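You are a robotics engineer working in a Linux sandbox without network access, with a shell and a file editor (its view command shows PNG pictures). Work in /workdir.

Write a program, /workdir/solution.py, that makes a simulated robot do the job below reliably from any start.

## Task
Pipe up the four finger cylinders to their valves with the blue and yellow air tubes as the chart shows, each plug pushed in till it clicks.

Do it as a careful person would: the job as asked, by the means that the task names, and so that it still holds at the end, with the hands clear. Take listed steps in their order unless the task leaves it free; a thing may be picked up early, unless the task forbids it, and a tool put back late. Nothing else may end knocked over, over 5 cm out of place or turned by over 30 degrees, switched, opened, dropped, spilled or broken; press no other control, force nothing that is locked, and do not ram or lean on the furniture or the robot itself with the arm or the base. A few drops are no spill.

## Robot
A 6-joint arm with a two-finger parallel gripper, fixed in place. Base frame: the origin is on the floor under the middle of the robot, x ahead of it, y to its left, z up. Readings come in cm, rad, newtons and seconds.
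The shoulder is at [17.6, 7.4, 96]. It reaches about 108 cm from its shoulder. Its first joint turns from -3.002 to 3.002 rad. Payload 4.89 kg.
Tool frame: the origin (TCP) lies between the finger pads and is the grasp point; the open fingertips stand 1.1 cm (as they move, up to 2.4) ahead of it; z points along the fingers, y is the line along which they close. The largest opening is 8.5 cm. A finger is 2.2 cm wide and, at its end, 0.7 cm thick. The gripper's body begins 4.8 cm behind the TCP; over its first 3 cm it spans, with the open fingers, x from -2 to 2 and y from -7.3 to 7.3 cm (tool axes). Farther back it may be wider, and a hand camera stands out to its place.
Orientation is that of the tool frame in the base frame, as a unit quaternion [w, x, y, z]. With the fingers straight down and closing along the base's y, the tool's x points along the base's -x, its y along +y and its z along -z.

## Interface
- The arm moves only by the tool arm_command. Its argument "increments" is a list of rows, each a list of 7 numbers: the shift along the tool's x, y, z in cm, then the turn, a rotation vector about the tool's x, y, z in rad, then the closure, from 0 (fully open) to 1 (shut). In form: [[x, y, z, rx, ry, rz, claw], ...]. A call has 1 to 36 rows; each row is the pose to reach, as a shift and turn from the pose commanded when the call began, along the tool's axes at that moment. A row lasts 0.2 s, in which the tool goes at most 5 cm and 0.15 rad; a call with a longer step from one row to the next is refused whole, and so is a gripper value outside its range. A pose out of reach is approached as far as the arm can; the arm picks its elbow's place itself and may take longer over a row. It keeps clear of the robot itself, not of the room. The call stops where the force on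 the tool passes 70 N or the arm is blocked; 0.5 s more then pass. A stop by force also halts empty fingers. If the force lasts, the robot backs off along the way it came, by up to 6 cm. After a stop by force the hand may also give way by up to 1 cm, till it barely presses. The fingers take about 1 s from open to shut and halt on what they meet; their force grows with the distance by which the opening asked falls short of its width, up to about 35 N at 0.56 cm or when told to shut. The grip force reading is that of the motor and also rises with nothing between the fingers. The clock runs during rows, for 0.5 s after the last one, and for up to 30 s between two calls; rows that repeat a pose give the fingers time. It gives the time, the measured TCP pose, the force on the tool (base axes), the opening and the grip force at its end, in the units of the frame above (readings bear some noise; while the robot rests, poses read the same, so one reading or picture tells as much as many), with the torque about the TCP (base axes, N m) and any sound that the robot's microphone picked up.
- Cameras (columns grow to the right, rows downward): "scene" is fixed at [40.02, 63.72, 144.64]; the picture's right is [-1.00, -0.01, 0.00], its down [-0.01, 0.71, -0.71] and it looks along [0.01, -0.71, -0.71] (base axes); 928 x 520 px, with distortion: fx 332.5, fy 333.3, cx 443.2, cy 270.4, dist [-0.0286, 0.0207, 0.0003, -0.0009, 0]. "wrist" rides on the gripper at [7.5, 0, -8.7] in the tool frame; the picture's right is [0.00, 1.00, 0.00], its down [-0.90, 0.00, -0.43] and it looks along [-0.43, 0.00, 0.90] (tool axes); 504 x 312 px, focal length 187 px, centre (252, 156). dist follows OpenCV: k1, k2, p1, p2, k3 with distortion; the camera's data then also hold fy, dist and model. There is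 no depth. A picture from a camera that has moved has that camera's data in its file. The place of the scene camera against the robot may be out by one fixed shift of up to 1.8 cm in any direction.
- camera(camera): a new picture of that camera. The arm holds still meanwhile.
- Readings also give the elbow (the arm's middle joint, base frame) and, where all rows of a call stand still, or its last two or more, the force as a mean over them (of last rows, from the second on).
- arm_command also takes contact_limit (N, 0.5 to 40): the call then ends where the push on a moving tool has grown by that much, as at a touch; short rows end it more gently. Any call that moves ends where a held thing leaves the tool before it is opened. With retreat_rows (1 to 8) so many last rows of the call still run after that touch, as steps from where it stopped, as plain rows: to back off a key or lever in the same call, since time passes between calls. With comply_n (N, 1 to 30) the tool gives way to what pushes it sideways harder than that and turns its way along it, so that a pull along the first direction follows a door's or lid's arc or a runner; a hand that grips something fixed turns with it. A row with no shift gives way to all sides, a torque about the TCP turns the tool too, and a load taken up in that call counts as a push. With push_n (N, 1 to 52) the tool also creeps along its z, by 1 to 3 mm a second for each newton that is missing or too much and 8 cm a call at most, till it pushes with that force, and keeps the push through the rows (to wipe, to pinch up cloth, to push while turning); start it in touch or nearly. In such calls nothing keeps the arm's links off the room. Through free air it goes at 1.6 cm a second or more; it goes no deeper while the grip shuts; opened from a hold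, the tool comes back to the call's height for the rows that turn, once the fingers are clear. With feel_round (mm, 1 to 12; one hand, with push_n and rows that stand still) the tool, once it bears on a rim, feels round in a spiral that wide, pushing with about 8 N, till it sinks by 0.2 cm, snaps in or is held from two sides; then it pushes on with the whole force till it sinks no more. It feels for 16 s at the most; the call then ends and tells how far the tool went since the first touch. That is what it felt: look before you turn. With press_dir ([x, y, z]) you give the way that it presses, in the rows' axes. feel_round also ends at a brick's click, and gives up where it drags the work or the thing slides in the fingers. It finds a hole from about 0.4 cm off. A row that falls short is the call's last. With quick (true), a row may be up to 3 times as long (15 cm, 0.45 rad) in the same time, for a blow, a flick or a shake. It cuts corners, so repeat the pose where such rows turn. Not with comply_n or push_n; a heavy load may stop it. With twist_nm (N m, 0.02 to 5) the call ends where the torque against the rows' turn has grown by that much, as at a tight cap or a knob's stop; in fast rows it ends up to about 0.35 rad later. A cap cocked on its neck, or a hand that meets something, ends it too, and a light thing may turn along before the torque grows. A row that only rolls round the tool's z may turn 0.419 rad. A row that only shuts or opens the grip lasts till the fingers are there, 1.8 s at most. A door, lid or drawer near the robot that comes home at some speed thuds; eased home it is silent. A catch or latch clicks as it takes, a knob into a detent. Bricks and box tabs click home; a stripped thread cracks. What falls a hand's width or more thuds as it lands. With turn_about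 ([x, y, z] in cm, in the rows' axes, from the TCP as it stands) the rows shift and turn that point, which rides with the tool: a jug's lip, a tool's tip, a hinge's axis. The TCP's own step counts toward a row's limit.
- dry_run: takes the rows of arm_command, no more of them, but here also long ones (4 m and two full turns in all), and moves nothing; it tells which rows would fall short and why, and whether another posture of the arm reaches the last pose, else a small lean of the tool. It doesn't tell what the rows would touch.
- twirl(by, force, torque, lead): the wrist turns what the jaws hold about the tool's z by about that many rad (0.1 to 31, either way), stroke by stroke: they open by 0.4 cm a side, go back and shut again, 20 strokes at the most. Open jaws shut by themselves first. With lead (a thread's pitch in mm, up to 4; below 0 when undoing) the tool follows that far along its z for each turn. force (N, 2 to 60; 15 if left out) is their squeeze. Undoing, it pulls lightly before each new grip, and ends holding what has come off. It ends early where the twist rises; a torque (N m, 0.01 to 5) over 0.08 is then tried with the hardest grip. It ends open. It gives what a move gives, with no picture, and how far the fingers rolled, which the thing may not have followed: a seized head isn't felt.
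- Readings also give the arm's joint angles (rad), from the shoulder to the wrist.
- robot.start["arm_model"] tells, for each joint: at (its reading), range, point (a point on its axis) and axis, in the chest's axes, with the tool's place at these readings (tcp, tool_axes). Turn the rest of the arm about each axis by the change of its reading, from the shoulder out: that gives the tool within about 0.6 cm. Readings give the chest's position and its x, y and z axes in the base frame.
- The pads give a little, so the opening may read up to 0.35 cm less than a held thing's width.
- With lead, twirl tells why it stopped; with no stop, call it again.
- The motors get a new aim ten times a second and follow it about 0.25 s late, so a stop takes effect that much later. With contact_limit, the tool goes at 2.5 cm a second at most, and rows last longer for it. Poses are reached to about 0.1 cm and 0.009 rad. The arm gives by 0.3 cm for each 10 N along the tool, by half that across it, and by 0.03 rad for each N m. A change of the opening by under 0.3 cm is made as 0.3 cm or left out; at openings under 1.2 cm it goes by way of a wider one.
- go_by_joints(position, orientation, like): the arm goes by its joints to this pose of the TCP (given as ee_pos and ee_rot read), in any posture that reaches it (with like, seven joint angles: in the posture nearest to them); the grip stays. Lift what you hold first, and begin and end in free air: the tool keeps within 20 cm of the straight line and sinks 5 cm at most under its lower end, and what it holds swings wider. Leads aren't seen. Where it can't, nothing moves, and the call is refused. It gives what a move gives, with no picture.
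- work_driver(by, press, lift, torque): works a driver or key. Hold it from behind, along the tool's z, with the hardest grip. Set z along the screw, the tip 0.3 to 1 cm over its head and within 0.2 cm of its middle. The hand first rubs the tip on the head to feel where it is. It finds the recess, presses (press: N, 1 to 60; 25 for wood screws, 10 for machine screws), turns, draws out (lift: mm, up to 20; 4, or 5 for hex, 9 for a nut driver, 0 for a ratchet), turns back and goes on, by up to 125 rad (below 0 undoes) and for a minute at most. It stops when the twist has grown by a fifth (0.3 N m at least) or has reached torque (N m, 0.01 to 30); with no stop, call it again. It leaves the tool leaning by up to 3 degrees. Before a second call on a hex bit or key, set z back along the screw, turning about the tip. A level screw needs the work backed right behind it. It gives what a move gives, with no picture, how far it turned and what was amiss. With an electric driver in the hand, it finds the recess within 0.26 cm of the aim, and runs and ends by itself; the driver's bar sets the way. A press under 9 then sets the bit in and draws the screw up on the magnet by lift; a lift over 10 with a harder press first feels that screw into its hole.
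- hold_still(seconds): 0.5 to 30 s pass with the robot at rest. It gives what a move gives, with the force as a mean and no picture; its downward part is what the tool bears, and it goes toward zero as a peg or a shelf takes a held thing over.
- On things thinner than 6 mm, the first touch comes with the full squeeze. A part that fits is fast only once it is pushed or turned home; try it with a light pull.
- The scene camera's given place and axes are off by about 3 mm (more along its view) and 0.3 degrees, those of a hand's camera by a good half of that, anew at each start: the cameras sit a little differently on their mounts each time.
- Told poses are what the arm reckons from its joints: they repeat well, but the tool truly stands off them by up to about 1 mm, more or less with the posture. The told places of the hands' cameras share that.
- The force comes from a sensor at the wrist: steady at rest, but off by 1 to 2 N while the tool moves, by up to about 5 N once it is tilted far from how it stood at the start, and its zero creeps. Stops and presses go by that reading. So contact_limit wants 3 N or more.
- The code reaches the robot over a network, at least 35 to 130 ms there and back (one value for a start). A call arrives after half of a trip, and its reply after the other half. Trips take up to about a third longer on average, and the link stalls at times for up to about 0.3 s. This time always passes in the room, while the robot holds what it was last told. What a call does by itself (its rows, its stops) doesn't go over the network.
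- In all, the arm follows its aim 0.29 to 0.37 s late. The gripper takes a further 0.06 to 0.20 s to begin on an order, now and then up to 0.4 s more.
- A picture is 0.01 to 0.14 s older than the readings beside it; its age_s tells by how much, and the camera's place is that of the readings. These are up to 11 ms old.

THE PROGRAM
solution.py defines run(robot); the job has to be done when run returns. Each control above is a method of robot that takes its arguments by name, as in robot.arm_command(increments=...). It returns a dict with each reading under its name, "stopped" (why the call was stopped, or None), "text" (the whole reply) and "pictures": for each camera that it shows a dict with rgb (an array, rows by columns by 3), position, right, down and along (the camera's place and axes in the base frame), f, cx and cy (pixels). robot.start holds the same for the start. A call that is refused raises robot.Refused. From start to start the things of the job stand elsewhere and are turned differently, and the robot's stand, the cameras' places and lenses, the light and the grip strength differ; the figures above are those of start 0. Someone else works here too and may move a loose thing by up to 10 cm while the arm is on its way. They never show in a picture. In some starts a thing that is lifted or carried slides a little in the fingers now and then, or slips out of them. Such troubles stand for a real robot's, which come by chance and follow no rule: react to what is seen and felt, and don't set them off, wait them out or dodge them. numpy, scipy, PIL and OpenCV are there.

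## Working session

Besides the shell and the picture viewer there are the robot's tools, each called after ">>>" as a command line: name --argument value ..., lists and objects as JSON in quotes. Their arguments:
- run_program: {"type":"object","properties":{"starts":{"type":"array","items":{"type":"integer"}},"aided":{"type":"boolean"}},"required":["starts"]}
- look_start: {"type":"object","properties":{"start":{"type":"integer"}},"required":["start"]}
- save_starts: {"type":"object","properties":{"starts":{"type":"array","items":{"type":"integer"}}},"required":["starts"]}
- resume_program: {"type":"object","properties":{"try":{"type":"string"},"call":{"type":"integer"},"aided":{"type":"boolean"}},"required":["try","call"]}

Start 0 reads:
clock: 0.0
ee_pos: [43.96, -34.4, 101.25]
ee_rot: [0.0, 0.0, 1.0, 0.0]
force: [0.0, 0.0, 0.0]
wrist_torque: [0.0, 0.0, 0.0]
grip_width: 8.51
grasp_force: 0.0
joint angles: [-1.002, 0.058, 0.0, 1.852, 1.909, 1.571, -1.002]
elbow: [7.89, -1.69, 138.4]
chest position: [-0.01, -0.01, 96.0]
chest axes: [[1.0, 0.0, 0.0], [0.0, 1.0, 0.0], [0.0, 0.0, 1.0]]
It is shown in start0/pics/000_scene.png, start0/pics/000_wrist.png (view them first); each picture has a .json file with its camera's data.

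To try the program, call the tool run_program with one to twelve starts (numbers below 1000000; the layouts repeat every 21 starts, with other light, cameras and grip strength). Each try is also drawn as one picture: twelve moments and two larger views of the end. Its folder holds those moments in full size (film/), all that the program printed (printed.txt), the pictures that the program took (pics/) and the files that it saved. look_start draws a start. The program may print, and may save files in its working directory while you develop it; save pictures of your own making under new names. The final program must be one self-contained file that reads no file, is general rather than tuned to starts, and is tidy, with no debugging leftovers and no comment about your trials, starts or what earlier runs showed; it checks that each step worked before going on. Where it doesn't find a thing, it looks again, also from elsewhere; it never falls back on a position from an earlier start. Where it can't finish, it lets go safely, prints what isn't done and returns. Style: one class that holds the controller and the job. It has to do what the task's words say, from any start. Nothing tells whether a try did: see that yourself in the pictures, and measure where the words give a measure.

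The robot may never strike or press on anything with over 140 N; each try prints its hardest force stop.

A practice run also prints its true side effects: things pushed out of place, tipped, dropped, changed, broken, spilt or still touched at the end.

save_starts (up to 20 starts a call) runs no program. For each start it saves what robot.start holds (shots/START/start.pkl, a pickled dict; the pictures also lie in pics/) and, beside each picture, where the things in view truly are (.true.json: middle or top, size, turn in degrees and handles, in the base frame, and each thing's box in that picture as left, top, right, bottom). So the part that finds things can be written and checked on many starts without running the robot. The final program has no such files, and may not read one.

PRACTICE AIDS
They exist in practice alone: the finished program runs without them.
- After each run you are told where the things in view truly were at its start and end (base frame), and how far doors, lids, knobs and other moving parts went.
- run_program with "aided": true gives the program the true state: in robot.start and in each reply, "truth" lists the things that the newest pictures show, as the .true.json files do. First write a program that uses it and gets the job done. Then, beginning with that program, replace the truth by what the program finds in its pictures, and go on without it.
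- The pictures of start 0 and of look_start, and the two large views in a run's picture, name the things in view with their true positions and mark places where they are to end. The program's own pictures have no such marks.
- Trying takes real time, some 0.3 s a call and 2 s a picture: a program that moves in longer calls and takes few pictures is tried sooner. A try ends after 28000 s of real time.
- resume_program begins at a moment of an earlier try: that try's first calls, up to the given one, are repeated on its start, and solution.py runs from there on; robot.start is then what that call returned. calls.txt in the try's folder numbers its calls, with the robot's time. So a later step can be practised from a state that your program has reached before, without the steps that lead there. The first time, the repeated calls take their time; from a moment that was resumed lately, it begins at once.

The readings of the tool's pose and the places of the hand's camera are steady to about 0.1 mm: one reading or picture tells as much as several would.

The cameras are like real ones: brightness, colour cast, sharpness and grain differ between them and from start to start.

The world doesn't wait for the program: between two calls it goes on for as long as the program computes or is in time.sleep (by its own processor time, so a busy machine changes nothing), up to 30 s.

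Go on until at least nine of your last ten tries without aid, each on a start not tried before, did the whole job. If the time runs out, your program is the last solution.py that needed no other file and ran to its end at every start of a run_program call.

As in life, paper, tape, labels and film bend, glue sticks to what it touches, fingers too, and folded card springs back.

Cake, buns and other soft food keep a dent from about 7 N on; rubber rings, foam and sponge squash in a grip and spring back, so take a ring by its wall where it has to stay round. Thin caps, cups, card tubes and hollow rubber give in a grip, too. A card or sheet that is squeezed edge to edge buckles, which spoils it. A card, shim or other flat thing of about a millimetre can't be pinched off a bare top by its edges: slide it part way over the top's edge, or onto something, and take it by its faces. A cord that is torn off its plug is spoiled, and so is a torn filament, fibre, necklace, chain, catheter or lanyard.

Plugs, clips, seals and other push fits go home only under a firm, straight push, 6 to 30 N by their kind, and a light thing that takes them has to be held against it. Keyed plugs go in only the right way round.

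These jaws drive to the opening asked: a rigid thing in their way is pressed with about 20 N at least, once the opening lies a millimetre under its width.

```bash
cd /workdir; ls -laR . | head -50; cat start0/pics/*.json; nproc; free -g; python3 -c "import cv2, scipy, numpy; print(cv2.__version__, scipy.__version__, numpy.__version__)"; pip list 2>/dev/null
```

```text
.:
total 16
drwxr-xr-x  4 agent agent 4096 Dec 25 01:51 .
drwxr-xr-x 22 root  root  4096 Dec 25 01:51 ..
drwxr-xr-x  2 agent agent 4096 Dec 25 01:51 pics
drwxr-xr-x  3 agent agent 4096 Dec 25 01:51 start0

./pics:
total 8
drwxr-xr-x 2 agent agent 4096 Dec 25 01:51 .
drwxr-xr-x 4 agent agent 4096 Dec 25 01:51 ..

./start0:
total 12
drwxr-xr-x 3 agent agent 4096 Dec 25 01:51 .
drwxr-xr-x 4 agent agent 4096 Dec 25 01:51 ..
drwxr-xr-x 2 agent agent 4096 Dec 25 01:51 pics

./start0/pics:
total 912
drwxr-xr-x 2 agent agent   4096 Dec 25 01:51 .
drwxr-xr-x 3 agent agent   4096 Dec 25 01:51 ..
-rw-r--r-- 1 agent agent    273 Jan  1  1970 000_scene.json
-rw-r--r-- 1 agent agent 699289 Jan  1  1970 000_scene.png
-rw-r--r-- 1 agent agent    191 Jan  1  1970 000_wrist.json
-rw-r--r-- 1 agent agent 216861 Jan  1  1970 000_wrist.png
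{"position": [40.02, 63.72, 144.64], "right": [-0.9999, -0.0113, 0.0], "down": [-0.008, 0.706, -0.7081], "along": [0.008, -0.7081, -0.7061], "f": 332.5, "cx": 443.2, "cy": 270.4, "fy": 333.3, "dist": [-0.0286, 0.0207, 0.0003, -0.0009, 0], "model": "radial", "age_s": 0.038}{"position": [36.42, -34.43, 109.91], "right": [-0.0013, 1.0, -0.002], "down": [0.9028, 0.0021, 0.43], "along": [0.43, -0.0013, -0.9028], "f": 186.7, "cx": 252.0, "cy": 156.0, "age_s": 0.035}2
               total        used        free      shared  buff/cache   available
Mem:               3           0           3           0           0           3
Swap:              0           0           0
4.12.0 1.16.1 2.3.5
```

View /workdir/start0/pics/000_scene.png

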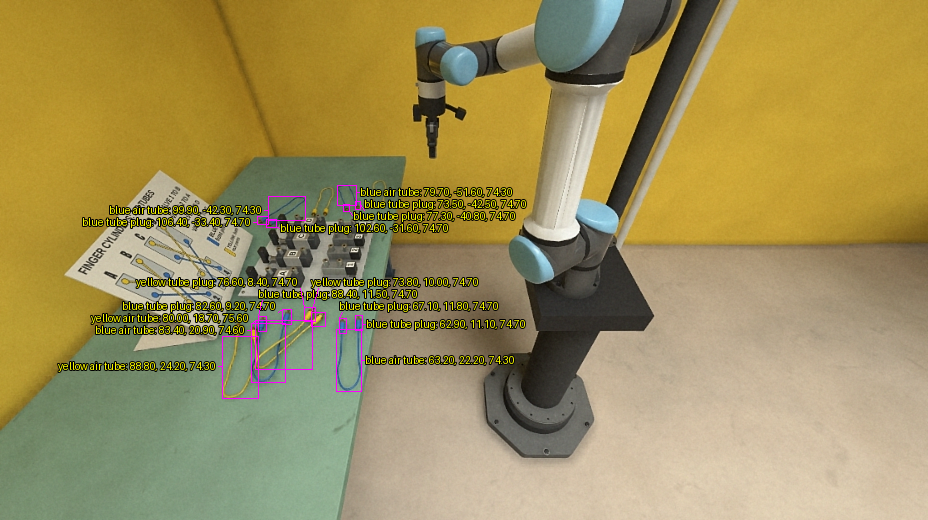

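View /workdir/start0/pics/000_wrist.png

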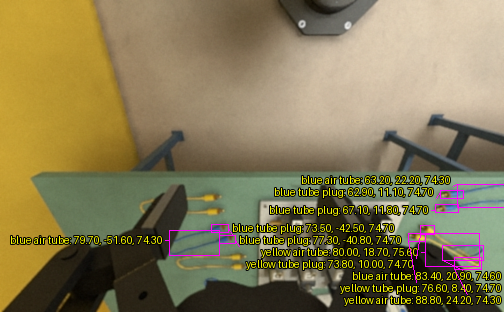

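>>> save_starts --starts '[0,1,2,3,4,5,6,7,8,9,10,11,12,13,14,15,16,17,18,19]'

```text
shots/0: start.pkl, pics/000_scene.true.json, pics/000_wrist.true.json
shots/1: start.pkl, pics/000_scene.true.json, pics/000_wrist.true.json
shots/2: start.pkl, pics/000_scene.true.json, pics/000_wrist.true.json
shots/3: start.pkl, pics/000_scene.true.json, pics/000_wrist.true.json
shots/4: start.pkl, pics/000_scene.true.json, pics/000_wrist.true.json
shots/5: start.pkl, pics/000_scene.true.json, pics/000_wrist.true.json
shots/6: start.pkl, pics/000_scene.true.json, pics/000_wrist.true.json
shots/7: start.pkl, pics/000_scene.true.json, pics/000_wrist.true.json
shots/8: start.pkl, pics/000_scene.true.json, pics/000_wrist.true.json
shots/9: start.pkl, pics/000_scene.true.json, pics/000_wrist.true.json
shots/10: start.pkl, pics/000_scene.true.json, pics/000_wrist.true.json
shots/11: start.pkl, pics/000_scene.true.json, pics/000_wrist.true.json
shots/12: start.pkl, pics/000_scene.true.json, pics/000_wrist.true.json
shots/13: start.pkl, pics/000_scene.true.json, pics/000_wrist.true.json
shots/14: start.pkl, pics/000_scene.true.json, pics/000_wrist.true.json
shots/15: start.pkl, pics/000_scene.true.json, pics/000_wrist.true.json
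shots/16: start.pkl, pics/000_scene.true.json, pics/000_wrist.true.json
shots/17: start.pkl, pics/000_scene.true.json, pics/000_wrist.true.json
shots/18: start.pkl, pics/000_scene.true.json, pics/000_wrist.true.json
shots/19: start.pkl, pics/000_scene.true.json, pics/000_wrist.true.json
```

```bash
cd /workdir; ls shots/0/pics; cat shots/0/pics/000_scene.true.json; echo; cat shots/0/pics/000_wrist.true.json; python3 -c "
import pickle
d=pickle.load(open('shots/0/start.pkl','rb'))
for k,v in d.items():
    if k=='pictures':
        for c,p in v.items(): print(c,{a:(b if a!='rgb' else b.shape) for a,b in p.items()})
    else: print(k,v)
"
```

```text
000_scene.json
000_scene.png
000_scene.true.json
000_wrist.json
000_wrist.png
000_wrist.true.json
{"time_s": 0.0, "things": [{"name": "blue air tube", "centre": [63.2, 22.2, 74.3], "corners": [[62.5, 13.6, 74.7], [66.7, 14.3, 74.7], [63.1, 29.2, 74.2], [60.6, 28.6, 74.2]], "top_z": 74.7, "box": [336, 329, 361, 391]}, {"name": "blue tube plug", "centre": [62.9, 11.1, 74.7], "size": [1.4, 1.4, 3.9], "yaw": 10.0, "tilt": 90, "foot_top_z": [74.0, 75.4], "box": [355, 315, 362, 330]}, {"name": "blue tube plug", "centre": [67.1, 11.8, 74.7], "size": [1.4, 1.4, 3.9], "yaw": 10.0, "tilt": 90, "foot_top_z": [74.0, 75.4], "box": [339, 318, 346, 333]}, {"name": "blue air tube", "centre": [83.4, 20.9, 74.6], "corners": [[82.4, 11.7, 74.7], [87.9, 14.0, 74.7], [83.2, 27.6, 75.0], [80.4, 27.2, 75.0]], "top_z": 75.0, "box": [251, 323, 285, 382]}, {"name": "blue tube plug", "centre": [82.6, 9.2, 74.7], "size": [1.4, 1.4, 3.9], "yaw": -3.0, "tilt": 90, "foot_top_z": [74.0, 75.4], "box": [282, 309, 291, 324]}, {"name": "blue tube plug", "centre": [88.4, 11.5, 74.7], "size": [1.4, 1.4, 3.9], "yaw": 17.0, "tilt": 90, "foot_top_z": [74.0, 75.4],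 "box": [258, 316, 266, 331]}, {"name": "blue air tube", "centre": [79.7, -51.6, 74.3], "corners": [[80.9, -58.6, 74.2], [84.2, -56.9, 74.2], [78.3, -43.2, 74.7], [74.5, -44.8, 74.7]], "top_z": 74.7, "box": [337, 185, 356, 205]}, {"name": "blue tube plug", "centre": [73.5, -42.5, 74.7], "size": [1.4, 1.4, 3.9], "yaw": 23.0, "tilt": 90, "foot_top_z": [74.0, 75.4], "box": [355, 201, 360, 209]}, {"name": "blue tube plug", "centre": [77.3, -40.8, 74.7], "size": [1.4, 1.4, 3.9], "yaw": 23.0, "tilt": 90, "foot_top_z": [74.0, 75.4], "box": [343, 204, 349, 211]}, {"name": "blue air tube", "centre": [99.9, -42.3, 74.3], "corners": [[98.9, -49.2, 74.2], [105.3, -35.7, 74.7], [101.5, -33.9, 74.7], [95.5, -47.9, 74.2]], "top_z": 74.7, "box": [268, 196, 305, 220]}, {"name": "blue tube plug", "centre": [102.6, -31.6, 74.7], "size": [1.4, 1.4, 3.9], "yaw": -25.0, "tilt": 90, "foot_top_z": [74.0, 75.4], "box": [266, 219, 276, 227]}, {"name": "blue tube plug", "centre": [106.4, -33.4, 74.7], "size": [1.4, 1.4, 3.9], "yaw": -25.0, "tilt": 90, "foot_top_z": [74.0, 75.4], "box": [257, 216, 268, 224]}, {"name": "yellow air tube", "centre": [80.0, 18.7, 75.6], "corners": [[77.2, 10.9, 74.7], [83.5, 25.2, 76.7], [83.5, 25.2, 76.7], [75.1, 12.2, 74.7]], "top_z": 78.4, "box": [255, 320, 312, 369]}, {"name": "yellow tube plug", "centre": [73.8, 10.0, 74.7], "size": [1.4, 1.4, 3.9], "yaw": 148.0, "tilt": 90, "foot_top_z": [74.0, 75.4], "box": [311, 312, 325, 326]}, {"name": "yellow tube plug", "centre": [76.6, 8.4, 74.7], "size": [1.4, 1.4, 3.9], "yaw": 165.0, "tilt": 90, "foot_top_z": [74.0, 75.4], "box": [304, 307, 315, 321]}, {"name": "yellow air tube", "centre": [88.8, 24.2, 74.3], "corners": [[88.1, 16.9, 74.8], [93.3, 15.7, 74.7], [89.3, 31.2, 74.2], [86.0, 30.7, 74.2]], "top_z": 74.8, "box":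 [222, 336, 258, 398]}]}
{"time_s": 0.0, "things": [{"name": "blue air tube", "centre": [63.2, 22.2, 74.3], "corners": [[62.5, 13.6, 74.7], [66.7, 14.3, 74.7], [63.1, 29.2, 74.2], [60.6, 28.6, 74.2]], "top_z": 74.7, "box": [457, 184, 504, 207]}, {"name": "blue tube plug", "centre": [62.9, 11.1, 74.7], "size": [1.4, 1.4, 3.9], "yaw": 10.0, "tilt": 90, "foot_top_z": [74.0, 75.4], "box": [440, 190, 463, 198]}, {"name": "blue tube plug", "centre": [67.1, 11.8, 74.7], "size": [1.4, 1.4, 3.9], "yaw": 10.0, "tilt": 90, "foot_top_z": [74.0, 75.4], "box": [435, 204, 458, 212]}, {"name": "blue air tube", "centre": [83.4, 20.9, 74.6], "corners": [[82.4, 11.7, 74.7], [87.9, 14.0, 74.7], [83.2, 27.6, 75.0], [80.4, 27.2, 75.0]], "top_z": 75.0, "box": [442, 245, 483, 260]}, {"name": "blue tube plug", "centre": [82.6, 9.2, 74.7], "size": [1.4, 1.4, 3.9], "yaw": -3.0, "tilt": 90, "foot_top_z": [74.0, 75.4]}, {"name": "blue tube plug", "centre": [88.4, 11.5, 74.7], "size": [1.4, 1.4, 3.9], "yaw": 17.0, "tilt": 90, "foot_top_z": [74.0, 75.4]}, {"name": "blue air tube", "centre": [79.7, -51.6, 74.3], "corners": [[80.9, -58.6, 74.2], [84.2, -56.9, 74.2], [78.3, -43.2, 74.7], [74.5, -44.8, 74.7]], "top_z": 74.7, "box": [169, 230, 219, 255]}, {"name": "blue tube plug", "centre": [73.5, -42.5, 74.7], "size": [1.4, 1.4, 3.9], "yaw": 23.0, "tilt": 90, "foot_top_z": [74.0, 75.4], "box": [211, 224, 228, 232]}, {"name": "blue tube plug", "centre": [77.3, -40.8, 74.7], "size": [1.4, 1.4, 3.9], "yaw": 23.0, "tilt": 90, "foot_top_z": [74.0, 75.4], "box": [219, 235, 235, 243]}, {"name": "blue air tube", "centre": [99.9, -42.3, 74.3], "corners": [[98.9, -49.2, 74.2], [105.3, -35.7, 74.7], [101.5, -33.9, 74.7], [95.5, -47.9, 74.2]], "top_z": 74.7}, {"name": "blue tube plug", "centre": [102.6, -31.6, 74.7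], "size": [1.4, 1.4, 3.9], "yaw": -25.0, "tilt": 90, "foot_top_z": [74.0, 75.4]}, {"name": "blue tube plug", "centre": [106.4, -33.4, 74.7], "size": [1.4, 1.4, 3.9], "yaw": -25.0, "tilt": 90, "foot_top_z": [74.0, 75.4]}, {"name": "yellow air tube", "centre": [80.0, 18.7, 75.6], "corners": [[77.2, 10.9, 74.7], [83.5, 25.2, 76.7], [83.5, 25.2, 76.7], [75.1, 12.2, 74.7]], "top_z": 78.4, "box": [425, 233, 479, 266]}, {"name": "yellow tube plug", "centre": [73.8, 10.0, 74.7], "size": [1.4, 1.4, 3.9], "yaw": 148.0, "tilt": 90, "foot_top_z": [74.0, 75.4], "box": [420, 225, 434, 234]}, {"name": "yellow tube plug", "centre": [76.6, 8.4, 74.7], "size": [1.4, 1.4, 3.9], "yaw": 165.0, "tilt": 90, "foot_top_z": [74.0, 75.4], "box": [408, 233, 425, 241]}, {"name": "yellow air tube", "centre": [88.8, 24.2, 74.3], "corners": [[88.1, 16.9, 74.8], [93.3, 15.7, 74.7], [89.3, 31.2, 74.2], [86.0, 30.7, 74.2]], "top_z": 74.8, "box": [454, 257, 481, 269]}]}stopped None
text clock: 0.0
ee_pos: [43.96, -34.4, 101.25]
ee_rot: [0.0, 0.0, 1.0, 0.0]
force: [0.0, 0.0, 0.0]
wrist_torque: [0.0, 0.0, 0.0]
grip_width: 8.51
grasp_force: 0.0
joint angles: [-1.002, 0.058, 0.0, 1.852, 1.909, 1.571, -1.002]
elbow: [7.89, -1.69, 138.4]
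chest position: [-0.01, -0.01, 96.0]
chest axes: [[1.0, 0.0, 0.0], [0.0, 1.0, 0.0], [0.0, 0.0, 1.0]]
clock 0.0
ee_pos [43.96, -34.4, 101.25]
ee_rot [0.0, 0.0, 1.0, 0.0]
force [0.0, 0.0, 0.0]
wrist_torque [0.0, 0.0, 0.0]
grip_width 8.51
grasp_force 0.0
joint angles [-1.002, 0.058, 0.0, 1.852, 1.909, 1.571, -1.002]
elbow [7.89, -1.69, 138.4]
chest position [-0.01, -0.01, 96.0]
chest axes [[1.0, 0.0, 0.0], [0.0, 1.0, 0.0], [0.0, 0.0, 1.0]]
scene {'position': array([ 40.02,  63.72, 144.64]), 'right': array([-0.9999, -0.0113,  0.    ]), 'down': array([-0.008 ,  0.706 , -0.7081]), 'along': array([ 0.008 , -0.7081, -0.7061]), 'f': 332.5, 'cx': 443.2, 'cy': 270.4, 'fy': 333.3, 'dist': array([-0.0286,  0.0207,  0.0003, -0.0009,  0.    ]), 'model': 'radial', 'age_s': 0.038, 'rgb': (520, 928, 3)}
wrist {'position': array([ 36.42, -34.43, 109.91]), 'right': array([-0.0013,  1.    , -0.002 ]), 'down': array([0.9028, 0.0021, 0.43  ]), 'along': array([ 0.43  , -0.0013, -0.9028]), 'f': 186.7, 'cx': 252.0, 'cy': 156.0, 'age_s': 0.035, 'rgb': (312, 504, 3)}
arm_model {'at': [-1.00112, 0.05725, 0.0, 1.85179, 1.90956, 1.5708, -1.00147], 'range': [[-2.96706, 2.96706], [-1.65806, 1.95477], [0.0, 0.0], [0.03491, 2.86234], [-1.15192, 4.76475], [-2.96706, 2.96706], [-3.05433, 3.05433]], 'point': [[6.0, 0.0, 0.0], [17.62, 7.44, 0.0], [17.62, 7.44, 0.0], [7.9, -1.67, 42.43], [27.85, -32.81, 29.42], [38.54, -25.96, 29.42], [43.94, -34.38, 19.43]], 'axis': [[0.0, 0.0, 1.0], [0.842, 0.5394, 0.0], [0.0, 0.0, 0.0], [0.842, 0.5394, 0.0], [-0.842, -0.5394, 0.0], [-0.5394, 0.842, -0.0006], [0.0004, -0.0005, -1.0]], 'slides': [False, False, False, False, False, False, False], 'tcp': [43.95, -34.39, 5.22], 'tool_axes': [[-1.0, -0.0004, -0.0004], [-0.0004, 1.0, -0.0005], [0.0004, -0.0005, -1.0]]}
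```

>>> save_starts --starts '[20,21,22,23]'

```text
shots/20: start.pkl, pics/000_scene.true.json, pics/000_wrist.true.json
shots/21: start.pkl, pics/000_scene.true.json, pics/000_wrist.true.json
shots/22: start.pkl, pics/000_scene.true.json, pics/000_wrist.true.json
shots/23: start.pkl, pics/000_scene.true.json, pics/000_wrist.true.json
```

```bash
cd /workdir; mkdir -p tmp; cat > tmp/mont.py <<'E'
import pickle, cv2, numpy as np
ims=[]
for s in range(24):
    d=pickle.load(open(f'shots/{s}/start.pkl','rb'))
    im=d['pictures']['scene']['rgb'][:,:,::-1].copy()
    print(s,d['ee_pos'],d['ee_rot'],d['pictures']['scene']['position'],d['pictures']['scene']['f'],d['pictures']['wrist']['f'],d['pictures']['wrist']['position'],im.shape,d['pictures']['wrist']['rgb'].shape, d['chest position'])
    cv2.putText(im,str(s),(10,40),0,1.2,(0,0,255),2)
    ims.append(im)
for k in range(4):
    g=ims[k*6:k*6+6]
    cv2.imwrite(f'tmp/m{k}.png',np.vstack([np.hstack(g[i:i+2]) for i in (0,2,4)]))
d=pickle.load(open(f'shots/0/start.pkl','rb'))
im=d['pictures']['scene']['rgb'][:,:,::-1]
cv2.imwrite('tmp/z0.png',cv2.resize(im[150:420,40:420],None,fx=4,fy=4,interpolation=cv2.INTER_CUBIC))
E
python3 tmp/mont.py
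```

```text
0 [43.96, -34.4, 101.25] [0.0, 0.0, 1.0, 0.0] [ 40.02  63.72 144.64] 332.5 186.7 [ 36.42 -34.43 109.91] (520, 928, 3) (312, 504, 3) [-0.01, -0.01, 96.0]
1 [41.38, -28.1, 107.78] [0.0, 0.001, 1.0, 0.0] [  5.26  63.66 144.73] 360.0 186.7 [ 33.84 -28.07 116.49] (520, 928, 3) (312, 504, 3) [-0.02, 0.01, 95.99]
2 [57.94, 21.39, 109.73] [0.0, 0.001, 1.0, 0.0] [ 22.38 -63.72 144.69] 401.1 186.7 [ 50.42  21.42 118.45] (520, 928, 3) (312, 504, 3) [0.01, 0.01, 96.02]
3 [61.51, -0.72, 101.03] [0.0, 0.0, 1.0, 0.0] [  5.69 -64.   144.57] 433.3 186.7 [ 54.01  -0.74 109.74] (520, 928, 3) (312, 504, 3) [0.0, 0.01, 95.99]
4 [46.51, -44.51, 109.4] [0.0, 0.0, 1.0, 0.0] [ 40.58  63.76 144.74] 431.7 186.7 [ 38.95 -44.49 118.1 ] (520, 928, 3) (312, 504, 3) [-0.01, 0.0, 95.99]
5 [54.24, 9.75, 104.33] [0.0, 0.001, 1.0, 0.0] [  5.87  49.06 144.63] 414.2 186.7 [ 46.77   9.78 113.04] (520, 928, 3) (312, 504, 3) [0.01, 0.01, 96.0]
6 [49.27, 35.2, 103.24] [0.0, 0.001, 1.0, 0.0] [ 23.15 -49.67 144.55] 306.3 186.7 [ 41.71  35.24 111.94] (520, 928, 3) (312, 504, 3) [0.01, 0.0, 96.03]
7 [57.14, 0.71, 101.33] [0.0, 0.0, 1.0, 0.0] [  6.64  50.13 129.17] 292.5 186.7 [ 49.66   0.7  110.07] (520, 928, 3) (312, 504, 3) [0.0, -0.0, 96.01]
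8 [41.93, 25.03, 108.53] [0.0, 0.001, 1.0, 0.0] [  5.97 -49.05 144.72] 399.4 186.7 [ 34.41  24.98 117.22] (520, 928, 3) (312, 504, 3) [0.01, -0.0, 95.99]
9 [51.63, 21.73, 102.03] [0.0, 0.0, 1.0, 0.0] [ 23.25 -64.05 129.03] 341.8 186.7 [ 44.09  21.76 110.75] (520, 928, 3) (312, 504, 3) [-0.0, -0.01, 96.01]
10 [55.12, 10.06, 108.74] [0.0, 0.0, 1.0, 0.0] [  6.46 -49.68 128.89] 384.2 186.7 [ 47.61  10.11 117.45] (520, 928, 3) (312, 504, 3) [-0.01, 0.0, 96.0]
11 [53.11, 17.95, 107.02] [0.001, 0.001, 1.0, 0.0] [ 39.8  -49.09 144.36] 346.0 186.7 [ 45.58  18.01 115.73] (520, 928, 3) (312, 504, 3) [-0.01, 0.01, 96.01]
12 [44.6, -40.59, 100.73] [0.0, 0.0, 1.0, 0.0] [ 22.85  49.13 144.57] 368.8 186.7 [ 37.07 -40.59 109.43] (520, 928, 3) (312, 504, 3) [-0.03, -0.0, 96.01]
13 [47.02, -18.66, 110.2] [0.0, 0.0, 1.0, 0.0] [ 40.47  48.87 144.59] 422.9 186.7 [ 39.5  -18.63 118.93] (520, 928, 3) (312, 504, 3) [0.01, -0.0, 95.99]
14 [53.81, -12.72, 105.75] [0.0, 0.0, 1.0, 0.0] [ 40.83  48.9  128.75] 368.4 186.7 [ 46.31 -12.75 114.47] (520, 928, 3) (312, 504, 3) [-0.01, 0.0, 96.01]
15 [47.83, 22.39, 103.77] [0.002, -0.002, 1.0, 0.0] [ 23.32 -64.49 144.8 ] 351.7 186.7 [ 40.27  22.36 112.43] (520, 928, 3) (312, 504, 3) [0.0, 0.0, 96.0]
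16 [49.82, -14.72, 105.68] [0.0, 0.0, 1.0, 0.0] [  6.45 -49.81 128.85] 412.0 186.7 [ 42.28 -14.75 114.37] (520, 928, 3) (312, 504, 3) [0.0, 0.0, 95.99]
17 [54.59, 12.71, 110.35] [-0.001, 0.001, 1.0, 0.0] [  6.54 -49.77 129.  ] 397.8 186.7 [ 47.06  12.72 119.06] (520, 928, 3) (312, 504, 3) [0.0, 0.0, 96.01]
18 [55.99, 11.92, 105.23] [0.0, 0.001, 1.0, 0.0] [ 23.53 -49.62 129.04] 379.6 186.7 [ 48.5   11.97 113.96] (520, 928, 3) (312, 504, 3) [-0.0, -0.01, 96.0]
19 [43.48, -41.87, 102.79] [0.0, 0.001, 1.0, -0.001] [  5.75 -64.01 128.61] 367.0 186.7 [ 35.96 -41.85 111.52] (520, 928, 3) (312, 504, 3) [0.01, -0.01, 96.01]
20 [36.33, 24.01, 102.39] [0.0, 0.0, 1.0, 0.0] [  6.46 -64.58 128.94] 292.5 186.7 [ 28.87  23.98 111.06] (520, 928, 3) (312, 504, 3) [-0.01, -0.01, 96.0]
21 [41.76, 31.71, 108.16] [0.0, 0.0, 1.0, 0.0] [ 22.41 -63.78 144.64] 400.9 186.7 [ 34.22  31.67 116.87] (520, 928, 3) (312, 504, 3) [-0.0, 0.02, 96.01]
22 [58.83, 12.57, 106.8] [0.0, 0.001, 1.0, 0.0] [  6.33 -49.58 128.76] 366.6 186.7 [ 51.31  12.55 115.52] (520, 928, 3) (312, 504, 3) [-0.01, -0.02, 96.02]
23 [60.7, -1.98, 102.67] [0.0, 0.0, 1.0, 0.0] [  6.07  48.99 144.87] 351.0 186.7 [ 53.18  -1.99 111.37] (520, 928, 3) (312, 504, 3) [0.03, -0.02, 96.0]
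```

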